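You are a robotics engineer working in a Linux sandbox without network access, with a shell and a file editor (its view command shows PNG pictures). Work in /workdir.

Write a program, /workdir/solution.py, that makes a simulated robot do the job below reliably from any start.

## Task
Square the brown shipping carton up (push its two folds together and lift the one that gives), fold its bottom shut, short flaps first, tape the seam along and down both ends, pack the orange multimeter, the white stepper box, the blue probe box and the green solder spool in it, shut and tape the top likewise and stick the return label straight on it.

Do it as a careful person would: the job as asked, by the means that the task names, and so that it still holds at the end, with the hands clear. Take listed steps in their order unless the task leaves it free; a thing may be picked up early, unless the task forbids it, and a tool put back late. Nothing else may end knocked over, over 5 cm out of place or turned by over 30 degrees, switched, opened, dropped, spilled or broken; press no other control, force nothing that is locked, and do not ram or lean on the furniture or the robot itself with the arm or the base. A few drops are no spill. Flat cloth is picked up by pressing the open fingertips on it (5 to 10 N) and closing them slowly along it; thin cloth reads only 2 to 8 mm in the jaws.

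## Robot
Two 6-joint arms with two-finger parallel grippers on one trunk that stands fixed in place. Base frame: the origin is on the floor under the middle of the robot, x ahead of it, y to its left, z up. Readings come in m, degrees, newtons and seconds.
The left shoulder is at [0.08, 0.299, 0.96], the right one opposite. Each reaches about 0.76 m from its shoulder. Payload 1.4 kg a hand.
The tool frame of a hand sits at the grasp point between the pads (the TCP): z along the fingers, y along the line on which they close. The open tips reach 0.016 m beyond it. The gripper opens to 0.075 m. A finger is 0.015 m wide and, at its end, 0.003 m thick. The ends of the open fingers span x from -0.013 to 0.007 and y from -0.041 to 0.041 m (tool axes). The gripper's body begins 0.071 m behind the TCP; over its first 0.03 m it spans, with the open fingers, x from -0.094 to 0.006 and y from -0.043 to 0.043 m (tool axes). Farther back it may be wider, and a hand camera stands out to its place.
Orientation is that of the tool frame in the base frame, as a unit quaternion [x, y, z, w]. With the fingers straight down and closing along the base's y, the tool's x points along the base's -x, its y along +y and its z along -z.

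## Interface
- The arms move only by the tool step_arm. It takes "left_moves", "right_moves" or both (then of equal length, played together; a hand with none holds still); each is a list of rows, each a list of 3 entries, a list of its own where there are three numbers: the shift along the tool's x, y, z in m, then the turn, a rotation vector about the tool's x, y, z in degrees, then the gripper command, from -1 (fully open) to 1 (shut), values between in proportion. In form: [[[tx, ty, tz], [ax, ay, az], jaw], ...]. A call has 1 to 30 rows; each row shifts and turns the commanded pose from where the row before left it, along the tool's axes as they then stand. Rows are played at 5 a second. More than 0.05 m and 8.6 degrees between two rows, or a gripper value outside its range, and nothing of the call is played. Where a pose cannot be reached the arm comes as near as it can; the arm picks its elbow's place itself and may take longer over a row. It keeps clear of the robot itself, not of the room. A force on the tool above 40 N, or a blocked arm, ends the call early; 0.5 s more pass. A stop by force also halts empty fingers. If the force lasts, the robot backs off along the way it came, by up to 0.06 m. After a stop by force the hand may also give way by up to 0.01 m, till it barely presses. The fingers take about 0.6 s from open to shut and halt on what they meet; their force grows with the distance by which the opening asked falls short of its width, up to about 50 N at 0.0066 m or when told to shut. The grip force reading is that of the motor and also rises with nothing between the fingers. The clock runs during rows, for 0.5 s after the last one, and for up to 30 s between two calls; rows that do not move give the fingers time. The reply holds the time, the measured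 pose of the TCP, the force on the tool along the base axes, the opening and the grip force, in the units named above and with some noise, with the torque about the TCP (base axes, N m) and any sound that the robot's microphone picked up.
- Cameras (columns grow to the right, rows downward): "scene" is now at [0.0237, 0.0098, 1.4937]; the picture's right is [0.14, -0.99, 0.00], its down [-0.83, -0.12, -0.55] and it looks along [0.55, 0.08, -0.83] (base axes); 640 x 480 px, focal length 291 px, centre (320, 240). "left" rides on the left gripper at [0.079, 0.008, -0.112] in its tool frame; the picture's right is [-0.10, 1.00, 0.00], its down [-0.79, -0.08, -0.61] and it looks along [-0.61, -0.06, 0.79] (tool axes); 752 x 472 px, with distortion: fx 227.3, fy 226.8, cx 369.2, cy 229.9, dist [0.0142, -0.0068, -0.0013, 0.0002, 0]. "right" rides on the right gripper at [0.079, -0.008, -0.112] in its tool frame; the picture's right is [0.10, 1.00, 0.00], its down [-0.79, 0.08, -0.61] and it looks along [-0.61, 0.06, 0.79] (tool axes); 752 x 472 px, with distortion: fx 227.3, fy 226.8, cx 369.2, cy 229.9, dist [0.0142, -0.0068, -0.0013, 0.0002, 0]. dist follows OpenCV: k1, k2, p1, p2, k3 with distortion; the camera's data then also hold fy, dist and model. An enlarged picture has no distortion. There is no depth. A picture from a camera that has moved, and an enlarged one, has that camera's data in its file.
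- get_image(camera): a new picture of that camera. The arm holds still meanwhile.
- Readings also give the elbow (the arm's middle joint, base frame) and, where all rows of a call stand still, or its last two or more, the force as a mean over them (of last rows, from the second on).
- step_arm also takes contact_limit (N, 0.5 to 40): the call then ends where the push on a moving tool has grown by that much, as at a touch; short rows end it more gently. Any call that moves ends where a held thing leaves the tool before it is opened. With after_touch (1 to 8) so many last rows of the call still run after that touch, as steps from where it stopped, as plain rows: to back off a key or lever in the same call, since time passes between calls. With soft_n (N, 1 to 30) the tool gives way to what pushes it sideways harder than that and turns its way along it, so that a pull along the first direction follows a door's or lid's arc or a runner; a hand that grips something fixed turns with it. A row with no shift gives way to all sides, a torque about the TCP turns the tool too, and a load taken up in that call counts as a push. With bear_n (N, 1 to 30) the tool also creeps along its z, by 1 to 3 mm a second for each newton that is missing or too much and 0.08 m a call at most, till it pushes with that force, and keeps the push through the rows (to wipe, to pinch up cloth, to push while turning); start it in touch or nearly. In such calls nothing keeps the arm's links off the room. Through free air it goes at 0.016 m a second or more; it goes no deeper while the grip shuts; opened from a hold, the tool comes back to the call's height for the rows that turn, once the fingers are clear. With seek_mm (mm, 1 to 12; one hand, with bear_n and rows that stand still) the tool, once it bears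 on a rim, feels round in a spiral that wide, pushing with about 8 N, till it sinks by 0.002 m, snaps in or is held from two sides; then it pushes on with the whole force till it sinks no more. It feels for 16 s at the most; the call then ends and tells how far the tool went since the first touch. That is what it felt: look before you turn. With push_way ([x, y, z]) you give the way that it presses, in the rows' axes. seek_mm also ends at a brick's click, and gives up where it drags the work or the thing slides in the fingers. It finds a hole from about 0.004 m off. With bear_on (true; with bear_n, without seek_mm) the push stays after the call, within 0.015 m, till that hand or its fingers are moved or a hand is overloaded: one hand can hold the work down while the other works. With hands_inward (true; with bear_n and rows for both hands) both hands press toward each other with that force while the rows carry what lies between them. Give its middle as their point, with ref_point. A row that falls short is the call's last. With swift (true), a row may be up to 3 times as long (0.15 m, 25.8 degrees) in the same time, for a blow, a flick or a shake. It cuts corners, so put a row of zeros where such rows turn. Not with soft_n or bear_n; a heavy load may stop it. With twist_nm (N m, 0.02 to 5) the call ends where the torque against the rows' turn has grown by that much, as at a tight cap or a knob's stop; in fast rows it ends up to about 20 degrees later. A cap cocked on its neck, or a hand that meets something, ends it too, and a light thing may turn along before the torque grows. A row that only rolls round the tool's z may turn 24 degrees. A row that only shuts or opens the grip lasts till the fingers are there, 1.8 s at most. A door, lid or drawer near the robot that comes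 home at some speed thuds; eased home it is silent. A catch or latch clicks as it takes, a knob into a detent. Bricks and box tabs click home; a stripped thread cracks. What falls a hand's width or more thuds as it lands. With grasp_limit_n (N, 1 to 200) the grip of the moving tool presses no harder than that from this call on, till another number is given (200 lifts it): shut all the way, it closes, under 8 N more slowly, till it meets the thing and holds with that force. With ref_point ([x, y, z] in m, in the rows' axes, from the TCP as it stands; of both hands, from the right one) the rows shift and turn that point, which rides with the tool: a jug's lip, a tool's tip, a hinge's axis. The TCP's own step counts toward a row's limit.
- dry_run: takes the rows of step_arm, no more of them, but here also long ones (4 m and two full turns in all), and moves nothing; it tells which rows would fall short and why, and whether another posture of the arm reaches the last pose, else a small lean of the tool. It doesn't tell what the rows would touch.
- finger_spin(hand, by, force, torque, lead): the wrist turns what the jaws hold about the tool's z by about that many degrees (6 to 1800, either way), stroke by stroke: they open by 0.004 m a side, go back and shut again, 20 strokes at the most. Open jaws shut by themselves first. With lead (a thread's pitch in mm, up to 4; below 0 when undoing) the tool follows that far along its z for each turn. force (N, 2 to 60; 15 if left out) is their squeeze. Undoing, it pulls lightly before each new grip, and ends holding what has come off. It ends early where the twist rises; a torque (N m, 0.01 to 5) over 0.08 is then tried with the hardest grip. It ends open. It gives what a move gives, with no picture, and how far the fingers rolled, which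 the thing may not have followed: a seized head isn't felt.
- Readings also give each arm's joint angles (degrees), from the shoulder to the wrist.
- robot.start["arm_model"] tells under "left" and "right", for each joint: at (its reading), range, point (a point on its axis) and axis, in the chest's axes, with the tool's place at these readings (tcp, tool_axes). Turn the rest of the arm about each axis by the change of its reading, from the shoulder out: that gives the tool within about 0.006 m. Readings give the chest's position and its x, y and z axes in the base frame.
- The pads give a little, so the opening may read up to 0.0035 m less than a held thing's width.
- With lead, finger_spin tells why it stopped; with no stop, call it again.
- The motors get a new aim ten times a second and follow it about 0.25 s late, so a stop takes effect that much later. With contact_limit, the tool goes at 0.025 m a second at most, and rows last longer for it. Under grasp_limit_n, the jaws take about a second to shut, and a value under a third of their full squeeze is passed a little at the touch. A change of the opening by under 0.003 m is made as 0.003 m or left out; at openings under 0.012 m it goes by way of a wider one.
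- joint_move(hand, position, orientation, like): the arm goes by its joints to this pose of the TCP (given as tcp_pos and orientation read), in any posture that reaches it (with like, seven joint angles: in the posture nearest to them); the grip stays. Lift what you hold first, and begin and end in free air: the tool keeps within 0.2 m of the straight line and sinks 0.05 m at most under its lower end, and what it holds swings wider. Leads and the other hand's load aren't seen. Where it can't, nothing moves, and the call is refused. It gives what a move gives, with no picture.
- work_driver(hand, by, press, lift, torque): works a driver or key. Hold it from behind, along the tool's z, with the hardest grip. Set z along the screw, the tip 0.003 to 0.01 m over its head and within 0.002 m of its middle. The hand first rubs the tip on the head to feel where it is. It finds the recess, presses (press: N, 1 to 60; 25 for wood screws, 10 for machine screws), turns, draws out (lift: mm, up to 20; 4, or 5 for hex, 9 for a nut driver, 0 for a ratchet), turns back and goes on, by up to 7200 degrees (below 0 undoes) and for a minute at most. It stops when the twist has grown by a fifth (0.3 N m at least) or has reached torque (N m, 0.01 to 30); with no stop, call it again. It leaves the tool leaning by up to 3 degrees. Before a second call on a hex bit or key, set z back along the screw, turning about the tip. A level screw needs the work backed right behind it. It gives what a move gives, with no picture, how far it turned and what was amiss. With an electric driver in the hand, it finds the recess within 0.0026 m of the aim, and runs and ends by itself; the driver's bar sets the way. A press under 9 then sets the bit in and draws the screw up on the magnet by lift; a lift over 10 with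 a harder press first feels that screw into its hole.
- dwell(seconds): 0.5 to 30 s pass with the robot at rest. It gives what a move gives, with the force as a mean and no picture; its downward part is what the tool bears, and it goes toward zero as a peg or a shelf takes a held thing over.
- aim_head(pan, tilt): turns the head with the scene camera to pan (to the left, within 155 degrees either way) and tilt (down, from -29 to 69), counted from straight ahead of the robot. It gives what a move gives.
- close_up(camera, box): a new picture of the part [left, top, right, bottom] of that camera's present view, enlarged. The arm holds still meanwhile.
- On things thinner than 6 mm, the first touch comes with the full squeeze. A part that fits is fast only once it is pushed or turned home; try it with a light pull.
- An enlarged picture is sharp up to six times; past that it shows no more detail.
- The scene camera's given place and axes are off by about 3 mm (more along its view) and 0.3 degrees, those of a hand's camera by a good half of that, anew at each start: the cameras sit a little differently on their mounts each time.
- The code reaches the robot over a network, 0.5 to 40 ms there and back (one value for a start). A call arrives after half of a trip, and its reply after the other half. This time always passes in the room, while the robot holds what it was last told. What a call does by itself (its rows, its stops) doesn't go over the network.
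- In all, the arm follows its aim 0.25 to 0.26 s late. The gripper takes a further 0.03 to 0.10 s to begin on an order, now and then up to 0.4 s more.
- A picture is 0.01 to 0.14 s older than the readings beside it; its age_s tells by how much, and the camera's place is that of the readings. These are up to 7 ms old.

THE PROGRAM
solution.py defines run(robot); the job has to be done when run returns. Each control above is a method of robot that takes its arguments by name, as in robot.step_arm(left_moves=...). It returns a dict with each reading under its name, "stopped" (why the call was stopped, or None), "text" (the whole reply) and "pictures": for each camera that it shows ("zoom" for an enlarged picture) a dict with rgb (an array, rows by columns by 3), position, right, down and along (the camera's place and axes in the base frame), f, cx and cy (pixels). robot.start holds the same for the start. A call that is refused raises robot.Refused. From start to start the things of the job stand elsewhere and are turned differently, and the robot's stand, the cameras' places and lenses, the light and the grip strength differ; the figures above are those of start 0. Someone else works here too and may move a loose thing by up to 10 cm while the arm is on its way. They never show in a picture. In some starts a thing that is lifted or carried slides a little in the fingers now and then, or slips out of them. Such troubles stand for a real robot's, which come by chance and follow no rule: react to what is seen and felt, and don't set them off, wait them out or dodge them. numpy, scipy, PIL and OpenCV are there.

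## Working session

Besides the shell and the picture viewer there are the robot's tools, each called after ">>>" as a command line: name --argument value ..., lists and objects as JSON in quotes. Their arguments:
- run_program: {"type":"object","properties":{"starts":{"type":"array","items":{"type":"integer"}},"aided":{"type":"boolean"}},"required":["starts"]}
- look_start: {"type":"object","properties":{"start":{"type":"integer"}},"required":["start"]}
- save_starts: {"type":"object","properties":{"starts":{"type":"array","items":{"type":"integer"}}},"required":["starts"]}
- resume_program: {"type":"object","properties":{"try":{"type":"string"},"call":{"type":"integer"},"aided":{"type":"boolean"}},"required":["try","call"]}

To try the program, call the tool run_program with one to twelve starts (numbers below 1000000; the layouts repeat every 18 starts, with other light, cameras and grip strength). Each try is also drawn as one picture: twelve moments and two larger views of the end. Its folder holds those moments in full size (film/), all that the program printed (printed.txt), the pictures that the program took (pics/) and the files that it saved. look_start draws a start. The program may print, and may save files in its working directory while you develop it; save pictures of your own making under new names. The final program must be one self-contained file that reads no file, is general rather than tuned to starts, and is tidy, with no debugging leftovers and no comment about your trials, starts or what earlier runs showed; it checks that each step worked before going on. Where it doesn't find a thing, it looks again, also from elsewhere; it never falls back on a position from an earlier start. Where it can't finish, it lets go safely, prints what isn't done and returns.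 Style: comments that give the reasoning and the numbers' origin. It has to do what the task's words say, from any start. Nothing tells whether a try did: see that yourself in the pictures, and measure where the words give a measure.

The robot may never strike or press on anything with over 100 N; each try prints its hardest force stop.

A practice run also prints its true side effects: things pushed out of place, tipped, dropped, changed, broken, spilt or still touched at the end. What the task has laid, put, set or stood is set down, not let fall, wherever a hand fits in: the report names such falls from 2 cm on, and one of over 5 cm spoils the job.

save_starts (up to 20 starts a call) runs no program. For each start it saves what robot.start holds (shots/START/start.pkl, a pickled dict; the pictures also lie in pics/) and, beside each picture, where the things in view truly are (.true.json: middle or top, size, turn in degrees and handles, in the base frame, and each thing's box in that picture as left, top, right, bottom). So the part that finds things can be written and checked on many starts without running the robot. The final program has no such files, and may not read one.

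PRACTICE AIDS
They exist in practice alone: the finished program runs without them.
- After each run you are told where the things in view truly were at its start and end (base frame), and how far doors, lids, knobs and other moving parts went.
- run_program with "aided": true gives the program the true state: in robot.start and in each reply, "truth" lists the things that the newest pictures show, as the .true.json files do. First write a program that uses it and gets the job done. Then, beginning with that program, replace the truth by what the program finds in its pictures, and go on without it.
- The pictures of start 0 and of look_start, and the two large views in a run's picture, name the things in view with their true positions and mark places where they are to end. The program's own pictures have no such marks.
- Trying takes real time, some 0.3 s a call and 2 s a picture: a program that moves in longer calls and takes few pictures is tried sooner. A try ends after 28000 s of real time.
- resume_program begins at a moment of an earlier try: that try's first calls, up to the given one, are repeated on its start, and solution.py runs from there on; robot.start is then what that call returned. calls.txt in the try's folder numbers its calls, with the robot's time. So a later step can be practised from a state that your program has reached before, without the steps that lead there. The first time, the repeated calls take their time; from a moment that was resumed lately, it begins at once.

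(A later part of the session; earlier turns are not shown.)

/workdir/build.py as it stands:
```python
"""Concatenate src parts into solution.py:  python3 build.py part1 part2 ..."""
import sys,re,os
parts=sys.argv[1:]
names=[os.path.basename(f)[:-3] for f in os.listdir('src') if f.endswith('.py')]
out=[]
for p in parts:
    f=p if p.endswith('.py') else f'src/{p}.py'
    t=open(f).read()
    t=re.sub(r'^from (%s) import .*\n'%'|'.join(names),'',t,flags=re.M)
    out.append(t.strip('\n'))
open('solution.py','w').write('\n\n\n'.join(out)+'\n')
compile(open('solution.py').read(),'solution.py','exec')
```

View /workdir/pics/m.png

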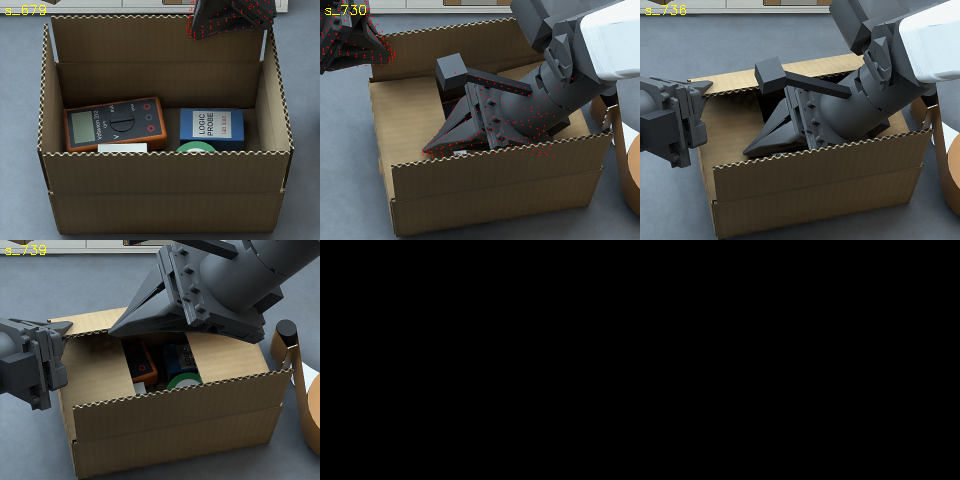

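```bash
cd /workdir; wc -l src/*.py exp/*.py | tail -70; cat b.sh last.sh; cat src/kin.py
```

```text
    63 src/body.py
   109 src/calib.py
    61 src/carton.py
    73 src/devkit.py
    36 src/flaps.py
   119 src/kin.py
   246 src/rig.py
    62 src/route.py
   110 src/sight.py
   176 exp/boxlib.py
    41 exp/boxlib2.py
    34 exp/e1.py
    10 exp/e10.py
    19 exp/e11.py
    23 exp/e12.py
    43 exp/e13.py
    26 exp/e14.py
     7 exp/e15.py
    20 exp/e16.py
    11 exp/e17.py
    18 exp/e18.py
    14 exp/e19.py
    30 exp/e2.py
    16 exp/e20.py
    25 exp/e21.py
    26 exp/e22.py
    32 exp/e23.py
    31 exp/e24.py
    23 exp/e25.py
    59 exp/e26.py
    45 exp/e27.py
    36 exp/e28.py
    24 exp/e29.py
    29 exp/e3.py
    30 exp/e30.py
    48 exp/e31.py
    20 exp/e32.py
     6 exp/e33.py
    18 exp/e34.py
    24 exp/e35.py
    24 exp/e36.py
    28 exp/e37.py
    28 exp/e37_ok.py
    23 exp/e38.py
    10 exp/e39.py
    33 exp/e4.py
     4 exp/e40.py
    16 exp/e5.py
    17 exp/e6.py
    12 exp/e7.py
    24 exp/e8.py
    23 exp/e9.py
    42 exp/flib.py
    42 exp/flib2.py
    27 exp/flib3.py
    26 exp/gunlib.py
    73 exp/pk.py
     4 exp/sqlib.py
    32 exp/tlib.py
    49 exp/tn.py
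    41 exp/tp.py
  2421 total
#!/bin/bash
cd /workdir; python3 build.py kin rig calib body carton sight route flaps devkit exp/tlib.py "$@"
#!/bin/bash
# show the log of the last run and make a montage of its snaps
d=$(ls -d /workdir/runs/* | tail -1); echo $d; cat $d/log.txt; tail -5 $d/printed.txt
cd /workdir; rm -f pics/m.png; f=$(ls -tr $d/s_*.png 2>/dev/null | sort); [ -n "$f" ] && python3 mont.py pics/m.png ${1:-3} ${2:-0.7} $f
from dataclasses import dataclass, replace
from itertools import product

import cv2
import numpy as np
from scipy.spatial.distance import cdist
from scipy.spatial.transform import Rotation

AHEAD, LEFT, UP = np.eye(3)
SIDE = {"left": 1.0, "right": -1.0}


def vec(*values):
    return np.array(values, float)


def unit(v):
    return np.asarray(v, float) / np.linalg.norm(v)


def rot(axis, degrees):
    return Rotation.from_rotvec(unit(axis) * np.radians(degrees)).as_matrix()


def rotvec(R):
    return np.degrees(Rotation.from_matrix(R).as_rotvec())


def wrap(angle, period=360.0):
    return (angle + period / 2) % period - period / 2


def pose(p=(0, 0, 0), R=None):
    T = np.eye(4)
    T[:3, 3] = p
    if R is not None:
        T[:3, :3] = R
    return T


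def inv(T):
    return pose(-T[:3, :3].T @ T[:3, 3], T[:3, :3].T)


def apply(T, points):
    return np.asarray(points, float) @ T[:3, :3].T + T[:3, 3]


def shifted(T, shift):
    return pose(shift) @ T


def axes(z, x):
    """Tool axes with the fingers along z and the camera's side (+x) as near to x as may be."""
    z = unit(z)
    x = unit(np.asarray(x, float) - z * (z @ np.asarray(x, float)))
    return np.column_stack([x, np.cross(z, x), z])


def blend(A, B, s):
    turn = Rotation.from_matrix(A[:3, :3].T @ B[:3, :3]).as_rotvec()
    return pose(A[:3, 3] + s * (B[:3, 3] - A[:3, 3]), A[:3, :3] @ Rotation.from_rotvec(turn * s).as_matrix())


# Link lengths and joint ranges, read from robot.start["arm_model"] (the same for both arms).
UPPER_ARM, FOREARM, FOREARM_RISE, WRIST_LINK, HAND, HAND_OFFSET = 0.264, 0.245, 0.060, 0.074, 0.1663, 0.044
SHOULDER_Z, YAW_AXIS_X, YAW_AXIS_Y, SHOULDER_AHEAD = 0.96, 0.06, 0.30, 0.02
JOINT_LOW = vec(-148, -88, 2, -88, 2, -118)
JOINT_HIGH = vec(173, 118, 175, 88, 178, 118)


def links(hand, q):
    """Frames of the six joints (each after its turn) and of the tool, for joint angles q."""
    s = SIDE[hand]
    steps = [((YAW_AXIS_X, s * YAW_AXIS_Y, SHOULDER_Z), (0, 0, -s), q[0]),
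             ((SHOULDER_AHEAD, 0, 0), (0, 1, 0), q[1]),
             ((0, 0, UPPER_ARM), (0, 1, 0), q[2] - 90),
             ((FOREARM, 0, FOREARM_RISE), (0, 1, 0), q[3]),
             ((WRIST_LINK, 0, 0), (0, 0, s), q[4] - 90),
             ((0, 0, 0), (-s, 0, 0), q[5])]
    T, frames = np.eye(4), []
    for offset, axis, angle in steps:
        T = T @ pose(offset, rot(axis, angle))
        frames.append(T)
    frames.append(T @ pose((HAND, 0, -HAND_OFFSET), axes((1, 0, 0), (0, 0, -1))))
    return frames


def solve_joints(hand, T):
    """Joint angles (elbow up) for a tool pose, and their least distance from a limit in degrees."""
    s = SIDE[hand]
    R = T[:3, :3]
    wrist = apply(T, (-HAND_OFFSET, 0, -HAND)) - vec(YAW_AXIS_X, s * YAW_AXIS_Y, SHOULDER_Z)
    yaw = np.degrees(np.arctan2(wrist[1], wrist[0]))
    back = rot(UP, -yaw)
    z = back @ R[:, 2]
    pitch = np.degrees(np.arctan2(-z[2], z[0]))
    pitch += 360 * (pitch < -120)
    swing = np.degrees(np.arcsin(np.clip(z[1], -1, 1)))
    x = (rot((0, 1, 0), pitch) @ rot(UP, swing)).T @ back @ R[:, 0]
    roll = np.degrees(np.arctan2(x[1], -x[2]))
    ahead = np.hypot(*wrist[:2]) - SHOULDER_AHEAD - WRIST_LINK * np.cos(np.radians(pitch))
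    above = wrist[2] + WRIST_LINK * np.sin(np.radians(pitch))
    fore, reach = np.hypot(FOREARM, FOREARM_RISE), np.hypot(ahead, above)
    cos_elbow = (reach ** 2 - UPPER_ARM ** 2 - fore ** 2) / (2 * UPPER_ARM * fore)
    bend = np.arccos(np.clip(cos_elbow, -1, 1))
    q2 = np.degrees(np.arctan2(ahead, above) - np.arctan2(fore * np.sin(bend), UPPER_ARM + fore * np.cos(bend)))
    q3 = np.degrees(bend + np.arctan2(FOREARM_RISE, FOREARM))
    q = vec(-s * yaw, q2, q3, pitch - q2 - q3 + 90, 90 + s * swing, -s * roll)
    stretch = np.degrees(bend) - 15 if cos_elbow < 1 else -15 - 1000 * (reach - UPPER_ARM - fore)
    return q, min(np.min(q - JOINT_LOW), np.min(JOINT_HIGH - q), stretch)


def joint_torques(hand, q, point, force):
    """The torque at each joint (N m) that makes the tool exert a force at a point given in the tool frame."""
    frames, s = links(hand, q), SIDE[hand]
    at = apply(frames[-1], point)
    own_axes = ((0, 0, -s), (0, 1, 0), (0, 1, 0), (0, 1, 0), (0, 0, s), (-s, 0, 0))
    return np.array([(T[:3, :3] @ axis) @ np.cross(at - T[:3, 3], force) for T, axis in zip(frames, own_axes)])
```

```bash
cd /workdir; cat src/rig.py
```

```text
from kin import *

HANDS = ("left", "right")
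OPEN, SHUT = -1.0, 1.0
MAX_OPENING = 0.075
TABLE = 0.74

# Joint friction leaves each motor this many degrees short of its command; the gears' play loses a little more.
DEAD_BAND = vec(0.5, 1.5, 1.0, 1.35, 0.9, 0.8)
SAG = vec(0, -0.25, -0.2, 0, 0, 0)
STIFFNESS = np.radians(vec(80, 80, 80, 10, 10, 10))  # N m per degree
TIP = vec(0, 0, 0.016)
PLAY = vec(0.2, 0.07, 0.03, 0.05, 0.08, 0.06)


def jaw_for(width):
    return float(np.clip(1 - 2 * width / MAX_OPENING, -1, 1))


class Failed(Exception):
    """A step that cannot be finished."""


class Camera:
    """A picture with its pinhole model (the lens distortion is taken out)."""

    def __init__(self, picture):
        self.rgb = np.ascontiguousarray(picture["rgb"])
        self.K = np.array([[picture["f"], 0, picture["cx"] - 0.5], [0, picture.get("fy", picture["f"]), picture["cy"] - 0.5], [0, 0, 1.0]])
        if picture.get("dist") is not None and np.any(picture["dist"]):
            self.rgb = cv2.undistort(self.rgb, self.K, np.asarray(picture["dist"], float))
        R = np.column_stack([picture["right"], picture["down"], picture["along"]])
        self.T = pose(picture["position"], Rotation.from_matrix(R).as_matrix())

    def project(self, points):
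        c = apply(inv(self.T), points) @ self.K.T
        return c[..., :2] / np.maximum(c[..., 2:], 1e-6)

    def own_rays(self, pixels):
        pixels = np.asarray(pixels, float)
        rays = np.concatenate([pixels, np.ones(pixels.shape[:-1] + (1,))], -1) @ np.linalg.inv(self.K).T
        return rays / np.linalg.norm(rays, axis=-1, keepdims=True)

    def rays(self, pixels):
        return self.own_rays(pixels) @ self.T[:3, :3].T

    def on_plane(self, pixels, point, normal=UP):
        rays = self.rays(pixels)
        return self.T[:3, 3] + rays * (((np.asarray(point) - self.T[:3, 3]) @ normal) / (rays @ normal))[..., None]

    def at_height(self, pixels, z):
        return self.on_plane(pixels, (0, 0, z))


def small_pose(x):
    """A pose from a shift (m) and a rotation vector (degrees)."""
    return pose(x[:3], Rotation.from_rotvec(np.radians(x[3:6])).as_matrix())


class Arm:
    """One arm: its errors (found by calibrate) and what it was last told."""

    def __init__(self, hand, aim):
        self.hand = hand
        self.zero, self.base, self.mount = np.zeros(6), np.zeros(3), np.eye(4)
        self.aim, self.goal, self.jaw = aim, aim, OPEN
        self.heading, self.trim = np.zeros(6), np.zeros(6)
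        self.push, self.push_at, self.weight, self.weight_at, self.bend = np.zeros(3), TIP, 0.0, TIP, np.zeros(6)
        self.load = np.zeros((0, 4))

    def true_pose(self, q, heading):
        return pose(self.base) @ links(self.hand, q + self.zero - PLAY * heading)[-1]

    def joints_for(self, T):
        return solve_joints(self.hand, pose(-self.base) @ T)[0] - self.zero

    def margin(self, T):
        """Degrees that the tightest joint has to spare at this true pose."""
        q, spare = solve_joints(self.hand, pose(-self.base) @ T)
        q = q - self.zero
        return min(spare + 6, np.min(q - JOINT_LOW), np.min(JOINT_HIGH - q))

    def command_for(self, T, push):
        """The pose to command so that the tool comes to rest at T: each joint is led by its dead band."""
        q = self.joints_for(T)
        change = q - self.joints_for(self.goal)
        self.heading = np.clip(self.heading + change / 0.15, -1, 1)
        self.trim = self.trim * np.exp(-np.abs(change).max() / 30)
        self.goal, self.push = T, push
        torque = joint_torques(self.hand, q, self.push_at, self.push) + joint_torques(self.hand, q, self.weight_at, self.weight * UP)
        self.bend = torque / STIFFNESS
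        q = q + (DEAD_BAND + PLAY) * self.heading + SAG + self.bend + self.trim
        return links(self.hand, np.clip(q, JOINT_LOW + 0.5, JOINT_HIGH - 0.5))[-1]


class Rig:
    """The robot, moved and read in true base-frame poses."""

    def __init__(self, robot):
        self.robot, self.reply = robot, robot.start
        self.arm = {h: Arm(h, self.read(h)) for h in HANDS}
        self.head_mount, self.offset = np.eye(4), np.zeros(3)

    def read(self, hand):
        return pose(self.reply[hand + "_tcp_pos"], Rotation.from_quat(self.reply[hand + "_orientation"]).as_matrix())

    def joints(self, hand):
        return np.array(self.reply[hand + "_joint angles"])[[0, 1, 3, 4, 5, 6]]

    def lag(self, hand):
        return solve_joints(hand, self.arm[hand].aim)[0] - self.joints(hand)

    def at(self, hand):
        """Where the tool truly is."""
        q = solve_joints(hand, self.read(hand))[0]
        return self.arm[hand].true_pose((q + self.joints(hand)) / 2, np.tanh(2 * self.lag(hand) / DEAD_BAND))

    def goal(self, hand):
        return self.arm[hand].goal

    def force(self, hand):
        return np.array(self.reply.get(hand + "_mean force", self.reply[hand + "_wrist_force"]))

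    def width(self, hand):
        return self.reply[hand + "_width"]

    def move(self, paths, jaws=None, speed=0.03, turn=6.0, push=None, **options):
        """Move each hand straight through its poses (equally many), speed metres and turn degrees a row at most."""
        paths = {h: [p] if np.ndim(p) == 2 else list(p) for h, p in paths.items()}
        for h, jaw in (jaws or {}).items():
            self.arm[h].jaw = jaw
        fine, shares = self.subdivide({h: [self.goal(h)] + paths[h] for h in paths}, speed, turn)
        aims = {}
        for h in paths:
            arm, count = self.arm[h], len(paths[h])
            wanted = np.asarray((push or {}).get(h, arm.push), float)
            pushes = np.linspace(arm.push, wanted, count + 1) if wanted.ndim == 1 else np.vstack([arm.push, wanted])
            pushes = np.column_stack([np.interp(shares, range(count + 1), part) for part in pushes.T])
            aims[h] = [arm.aim] + [arm.command_for(T, force) for T, force in zip(fine[h], pushes)]
        rows = self.subdivide(aims, 0.049, 8.4)[0]
        for first in range(0, len(next(iter(rows.values()))), 30):
            moves = {}
            for h in rows:
                arm = self.arm[h]
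                moves[h + "_moves"] = []
                for T in rows[h][first:first + 30]:
                    step, arm.aim = inv(arm.aim) @ T, T
                    moves[h + "_moves"].append([step[:3, 3].tolist(), rotvec(step[:3, :3]).tolist(), arm.jaw])
            self.reply = self.robot.step_arm(**moves, **options)
            if self.reply["stopped"]:
                for h in rows:
                    self.restart(h)
                return False
            for h in rows:
                if h + " hand out of reach" in self.reply["text"]:
                    self.go_to_aim(h)
        return True

    @staticmethod
    def subdivide(paths, speed, turn):
        fine, shares = {h: [] for h in paths}, []
        for k in range(1, len(next(iter(paths.values())))):
            gaps = [inv(path[k - 1]) @ path[k] for path in paths.values()]
            count = max(max(np.linalg.norm(g[:3, 3]) / speed, np.linalg.norm(rotvec(g[:3, :3])) / turn) for g in gaps)
            count = max(1, int(np.ceil(count - 1e-6)))
            for h, path in paths.items():
                fine[h] += [blend(path[k - 1], path[k], (i + 1) / count) for i in range(count)]
            shares += [k - 1 + (i + 1) / count for i in range(count)]
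        return fine, shares

    def restart(self, hand):
        """After a stop the robot goes on from where the tool stands."""
        arm = self.arm[hand]
        arm.aim = self.read(hand)
        arm.goal, arm.heading, arm.trim, arm.push = self.at(hand), np.zeros(6), np.zeros(6), np.zeros(3)

    def reach(self, paths, jaws=None, within=0.0015, **options):
        """Move as above, ease to a halt, and trim the commands until the tools stand at their goals."""
        paths = {h: [self.goal(h)] + ([p] if np.ndim(p) == 2 else list(p)) for h, p in paths.items()}
        length = max(max(np.linalg.norm(p[-1][:3, 3] - p[-2][:3, 3]) for p in paths.values()), 1e-6)
        ease = [1 - left / length for left in (0.025, 0.01, 0.003) if left < 0.8 * length] + [1, 1]
        if not self.move({h: p[1:-1] + [blend(p[-2], p[-1], s) for s in ease] for h, p in paths.items()}, jaws, **options):
            return False
        return self.settle(*paths, within=within)

    def settle(self, *hands, within=0.0015, tries=3):
        for _ in range(tries):
            off = [h for h in hands if np.linalg.norm(self.at(h)[:3, 3] - self.goal(h)[:3, 3]) > within]
            if not off:
                break
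            for h in off:
                arm = self.arm[h]
                miss = arm.joints_for(arm.goal) - arm.joints_for(self.at(h))
                # A joint that has to go on gets its miss added; one that has to turn back first crosses its dead band.
                lag, far = self.lag(h) - SAG - arm.bend, np.abs(miss) > 0.1
                onward = lag * np.sign(miss) > 0.6 * DEAD_BAND
                change = np.where(far, np.where(onward, miss, miss + 0.9 * DEAD_BAND * np.sign(miss) - lag), 0)
                heading = np.where(far, np.sign(miss), arm.heading)
                arm.trim = np.clip(arm.trim + change - (DEAD_BAND + PLAY) * (heading - arm.heading), -3, 3)
                arm.heading = heading
            if not self.move({h: [self.goal(h)] * 3 for h in off}):
                return False
        return True

    def swing(self, hand, T):
        """A long way through free air, by the joints."""
        arm = self.arm[hand]
        arm.trim = np.zeros(6)
        arm.aim = arm.command_for(T, np.zeros(3))
        self.go_to_aim(hand)

    def go_to_aim(self, hand):
        """Rows are relative, so one that falls short spoils all later ones until the pose is given outright."""
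        aim = self.arm[hand].aim
        self.reply = self.robot.joint_move(hand=hand, position=aim[:3, 3].tolist(), orientation=Rotation.from_matrix(aim[:3, :3]).as_quat().tolist(),
                                           like=np.insert(solve_joints(hand, aim)[0], 2, 0.0).tolist())
        if self.reply["stopped"]:
            self.restart(hand)

    def shift_frame(self, shift):
        """Count all places from now on as this much farther along the base's axes."""
        self.offset = self.offset + shift
        for arm in self.arm.values():
            arm.base, arm.goal = arm.base + shift, pose(shift) @ arm.goal

    def grip(self, hand, jaw, **options):
        self.move({hand: [self.goal(hand)] * 3}, {hand: jaw}, **options)
        return self.width(hand)

    def look(self, name, box=None):
        """A picture, or an enlarged part of it, with the camera's true pose."""
        if box is None:
            cam = Camera(self.robot.get_image(camera=name)["pictures"][name])
        else:
            cam = Camera(self.robot.close_up(camera=name, box=[int(round(v)) for v in box])["pictures"]["zoom"])
        if name == "scene":
            cam.T = pose(self.offset) @ cam.T @ self.head_mount
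        else:
            cam.T = self.at(name) @ inv(self.read(name)) @ cam.T @ self.arm[name].mount
        return cam


def tool(tip, along, camera_side=(-1, 0, -1), lead=0.016):
    """The tool pose that puts the fingertips (lead beyond the TCP) at tip, pointing along."""
    R = axes(along, camera_side)
    return pose(np.asarray(tip, float) - lead * R[:, 2], R)
```

```bash
cd /workdir; cat src/body.py src/carton.py src/route.py src/flaps.py
```

```text
from rig import *

# One finger's outline in the tool frame, measured in side views of the hand: x, z and the thickness there.
FINGER = np.array([(0.005, 0.016, 0.003), (-0.008, 0.016, 0.003), (-0.03, -0.008, 0.008), (-0.06, -0.04, 0.018), (-0.095, -0.056, 0.022),
                   (-0.095, -0.071, 0.022), (0.005, -0.071, 0.022), (0.005, -0.053, 0.022), (0.005, -0.005, 0.007), (0.005, 0.016, 0.003)])


def beads(points, radius, gap):
    """Balls (x, y, z, radius) strung along a line of points."""
    points = np.asarray(points, float)
    centres = np.vstack([np.linspace(a, b, 2 + int(np.linalg.norm(b - a) / gap)) for a, b in zip(points, points[1:])])
    return np.column_stack([centres, np.full(len(centres), radius)])


def hand_balls(hand, width):
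    """The gripper as balls in the tool frame: fingers, plate, motor and camera."""
    parts = []
    for side in (1, -1):
        for out in (0, 1):
            parts.append(beads([(x, side * (width / 2 + out * thick), z) for x, z, thick in FINGER], 0.0, 0.012))
    parts.append(beads([(-0.087, -0.036, -0.079), (-0.002, -0.036, -0.079), (-0.002, 0.036, -0.079), (-0.087, 0.036, -0.079), (-0.087, -0.036, -0.079)], 0.008, 0.012))
    parts.append(beads([(-0.044, 0, -0.1), (-0.044, 0, -0.175)], 0.033, 0.02))
    parts.append(beads([(-0.07, 0, -0.098), (-0.082, 0, -0.098)], 0.018, 0.02))
    parts.append(beads([(-0.01, 0, -0.124), (0.07, 0.008 * SIDE[hand], -0.124)], 0.005, 0.012))
    parts.append([(0.081, 0.008 * SIDE[hand], -0.121, 0.016)])
    return np.vstack(parts)


def arm_balls(hand, T, own):
    """The whole arm as balls in the base frame, with the tool, whose own balls are given, at T."""
    frames = links(hand, solve_joints(hand, T)[0])
    own = np.column_stack([apply(T, own[:, :3]), own[:, 3]])
    wrist_motor = apply(frames[3], [(WRIST_LINK, 0, 0.04), (WRIST_LINK, 0, 0.07)])
    elbow, wrist = frames[2][:3, 3], frames[3][:3, 3]
    return np.vstack([own, beads(wrist_motor, 0.031, 0.03), beads([apply(frames[2], (0.04, 0, FOREARM_RISE)), wrist], 0.04, 0.03),
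                      beads([frames[1][:3, 3], elbow], 0.045, 0.04)])


class Block:
    """A box, its upright edges rounded if need be (as far as to a cylinder)."""

    def __init__(self, name, T, size, rounding=0.0):
        self.name, self.T, self.half, self.rounding = name, T, np.asarray(size, float) / 2, rounding

    def corners(self):
        turn = np.radians(np.arange(0, 360, 15) + 7.5) if self.rounding else np.radians((45, 135, 225, 315))
        round_ = np.column_stack([np.cos(turn), np.sin(turn)])
        flat = np.sign(round_) * (self.half[:2] - self.rounding) + self.rounding * round_
        return apply(self.T, [(x, y, z) for x, y in flat for z in (-self.half[2], self.half[2])])

    def balls(self, T):
        """Its upright edges, as balls in the frame T."""
        return np.column_stack([apply(inv(T), self.corners()), np.zeros(len(self.corners()))])

    def distance(self, balls):
        d = np.abs(apply(inv(self.T), balls[:, :3])) - self.half
        flat = d[:, :2] + self.rounding
        d = np.column_stack([np.linalg.norm(np.maximum(flat, 0), axis=1) + np.minimum(flat.max(1), 0) - self.rounding, d[:, 2]])
        return np.linalg.norm(np.maximum(d, 0), axis=1) + np.minimum(d.max(1), 0) - balls[:, 3]


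def clearance(balls, blocks):
    return min((block.distance(balls).min() for block in blocks), default=1.0)
from body import *

# The carton, measured to the middle of its card: half length, half width, wall height, flap length, card thickness.
HALF_L, HALF_W, WALL, FLAP, CARD = 0.1115, 0.0768, 0.091, 0.076, 0.0035
# The short flaps hinge one card lower than the long ones.
SHORT_DROP = 0.004
# Each wall and its flap are named by where they stand; this is the way out of the carton there.
OUT = {"far": AHEAD, "near": -AHEAD, "left": LEFT, "right": -LEFT}


@dataclass
class Carton:
    """The carton as a tube that may shear. Its frame T lies in the middle of the rim that is being worked on, with y
    along the seam and z out of that end: upwards, or towards the robot while it lies on its near wall."""
    x: float
    y: float
    yaw: float
    skew: float = 0.0  # degrees from square; below 0 the far wall stands to the right of the near one
    lying: bool = False
    under: float = 0.0  # the flaps of the other end; a flap is at 0 in line with its wall and at 90 when shut
    far: float = 0.0
    near: float = 0.0
    left: float = 0.0
    right: float = 0.0

    @property
    def T(self):
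        if self.lying:
            height = CARD / 2 + HALF_W * np.cos(np.radians(self.skew))
            return pose((self.x, self.y, TABLE + height), rot(UP, self.yaw) @ rot(LEFT, -90)) @ pose(WALL / 2 * UP)
        return pose((self.x, self.y, TABLE + WALL + (CARD / 2 if self.under else FLAP)), rot(UP, self.yaw))

    def way(self, x=0.0, y=0.0, z=0.0):
        return self.T[:3, :3] @ vec(x, y, z)

    def flap(self, name, angle=0.0):
        """A frame in the middle of the hinge with z along the flap, in the carton's own axes where the flap is upright."""
        shear, out = rot(UP, self.skew), OUT[name]
        hinge = pose(HALF_W * shear @ out) if out[0] else pose(HALF_L * out - SHORT_DROP * UP, shear)
        return self.T @ hinge @ pose(R=rot(np.cross(out, UP), angle))

    def on_flap(self, name, angle, r, off=0.0, along=0.0):
        """The point r from the hinge, off the flap's middle plane outwards, and along the hinge from its middle."""
        return apply(self.flap(name, angle), r * UP + off * OUT[name] + along * np.abs(np.cross(UP, OUT[name])))

    def blocks(self):
        blocks = []
        for name, out in OUT.items():
            flat = vec(CARD, 2 * HALF_L, 0) if out[0] else vec(2 * HALF_W, CARD, 0)
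            drop, slots = (0.0, -0.009 * LEFT) if out[0] else (SHORT_DROP, -0.009 * AHEAD)
            lower_hinge = self.flap(name) @ pose((2 * drop - WALL) * UP, rot(np.cross(out, UP), 180 - self.under))
            blocks += [Block(name + " wall", self.flap(name) @ pose((drop - WALL / 2) * UP), flat + (WALL - 2 * drop) * UP),
                       Block(name + " flap", self.flap(name, getattr(self, name)) @ pose(FLAP / 2 * UP), flat + slots + FLAP * UP),
                       Block(name + " lower flap", lower_hinge @ pose(FLAP / 2 * UP), flat + slots + FLAP * UP)]
        return blocks


def leaning(frame, tip, toward_y, toward_x=0.0, roll=0.0, own=TIP):
    """A hand over tip (a base-frame point) with its jaws along the frame's x and its camera towards y, then rolled and leant."""
    R = frame[:3, :3] @ rot(LEFT, toward_x) @ rot(AHEAD, -toward_y) @ axes(-UP, LEFT) @ rot(UP, roll)
    return pose(np.asarray(tip, float) - R @ own, R)
from sight import *

# The trunk between the shoulders, and the table top.
FURNITURE = [Block("trunk", pose((-0.04, 0, 0.48)), (0.34, 0.42, 0.96)), Block("table", pose((0.7, 0, TABLE - 0.05)), (0.9, 3.0, 0.1))]


def other(hand):
    return "left" if hand == "right" else "right"


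class Room:
    """What one arm, and the thing in its hand, has to keep clear of just now."""

    def __init__(self, rig, hand, width=None, skip=()):
        self.hand, self.arm = hand, rig.arm[hand]
        self.own = np.vstack([hand_balls(hand, rig.width(hand) if width is None else width), self.arm.load])
        self.blocks = FURNITURE + [block for name, thing in rig.world.items() if name not in skip for block in thing.blocks()]
        second = other(hand)
        self.second = arm_balls(second, rig.goal(second), np.vstack([hand_balls(second, rig.width(second)), rig.arm[second].load]))

    def gap(self, T):
        balls = arm_balls(self.hand, T, self.own)
        apart = cdist(balls[:, :3], self.second[:, :3]) - balls[:, 3:] - self.second[:, 3]
        return min(clearance(balls, self.blocks), apart.min())


def joint_path(arm, postures):
    """Tool poses along straight lines in joint space, about 0.025 m or 5 degrees apart."""
    path = []
    for a, b in zip(postures, postures[1:]):
        count = 1 + int(np.max(np.abs(b - a) / (3, 3, 3, 5, 5, 6)))
        path += [arm.true_pose(q, 0) for q in np.linspace(a, b, count + 1)[1:]]
    return path


def travel(rig, hand, T, jaw=None, wanted=0.035):
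    """A long way through free air. Tipping the whole arm back about its shoulder lifts the hand over what is in the
    way, and drawing the elbow in takes it round; both are used as little as will do."""
    arm = rig.arm[hand]
    if arm.margin(T) < -2:
        raise Failed("a pose is out of the %s arm's reach" % hand)
    room = Room(rig, hand)
    start, end = arm.joints_for(arm.goal), arm.joints_for(T)
    ends = room.gap(arm.goal), room.gap(T)
    best = (-np.inf, None)
    for first, last, drawn_in in sorted(product((0, 8, 18, 30), (0, 8, 18, 30), (0, 30)), key=sum):
        vias = [np.clip(q + vec(0, -back - drawn_in, drawn_in, 0, 0, 0), JOINT_LOW + 3, JOINT_HIGH - 3) for q, back in ((start, first), (end, last))]
        path = joint_path(arm, [start, *vias, end])
        score = np.inf
        for P in path:
            # Near either end the gap need only grow with the distance from that end.
            due = min(wanted, *(gap - 0.003 + 0.3 * np.linalg.norm(P[:3, 3] - E[:3, 3]) for gap, E in zip(ends, (arm.goal, T))))
            score = min(score, room.gap(P) - due)
            if score < best[0]:
                break
        if score > best[0]:
            best = (score, path)
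        if score >= 0:
            break
    if best[0] < -0.02:
        raise Failed("the %s arm finds no free way" % hand)
    return rig.move({hand: best[1]}, None if jaw is None else {hand: jaw}, speed=0.045, turn=8, push={hand: np.zeros(3)})
from route import *


def pinch(rig, hand, T, back, opening=0.04):
    """Come in along back with open jaws and shut them on the card at T; True if they hold it."""
    rig.arm[hand].push_at = TIP
    rig.swing(hand, shifted(T, back + 0.03 * UP))
    rig.move({hand: shifted(T, back)}, {hand: jaw_for(opening)})
    rig.reach({hand: T}, speed=0.02)
    rig.grip(hand, SHUT)
    return rig.grip(hand, SHUT) > 0.0015


def let_go(rig, hand, back, opening=0.03):
    rig.move({hand: [rig.goal(hand)] * 2}, push={hand: np.zeros(3)})
    rig.grip(hand, jaw_for(opening))
    rig.move({hand: shifted(rig.goal(hand), back)}, speed=0.02)


def crease_force(name, angle):
    """What a fingertip 0.06 m from the hinge has to push with; a crease is stiffest just before it breaks."""
    if name in ("far", "near"):
        return np.interp(angle, (0, 15, 30, 60, 90), (0, 7, 8, 5, 4))
    return 4.2 * min(1, angle / 12)


def push_flap(rig, box, hand, name, finger, angles, forces=None):
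    """Take a flap through these angles with a fingertip, while the other hand pushes back as hard."""
    holder = other(hand)
    forces = [crease_force(name, a) for a in angles] if forces is None else forces
    # The push stays flatter than the flap's normal, so that friction never drags the fingertip down to the hinge.
    slopes = np.interp(angles, (0, 30, 60, 90, 180), (-5, 8, 45, 90, 180))
    pushes = np.array([-force * box.flap(name, slope)[:3, :3] @ OUT[name] for slope, force in zip(slopes, forces)])
    bearing = rig.arm[holder].push * UP
    return rig.move({hand: [finger(a) for a in angles], holder: [rig.goal(holder)] * len(angles)}, speed=0.008,
                    push={hand: pushes, holder: bearing - pushes * (1, 1, 0)})
```

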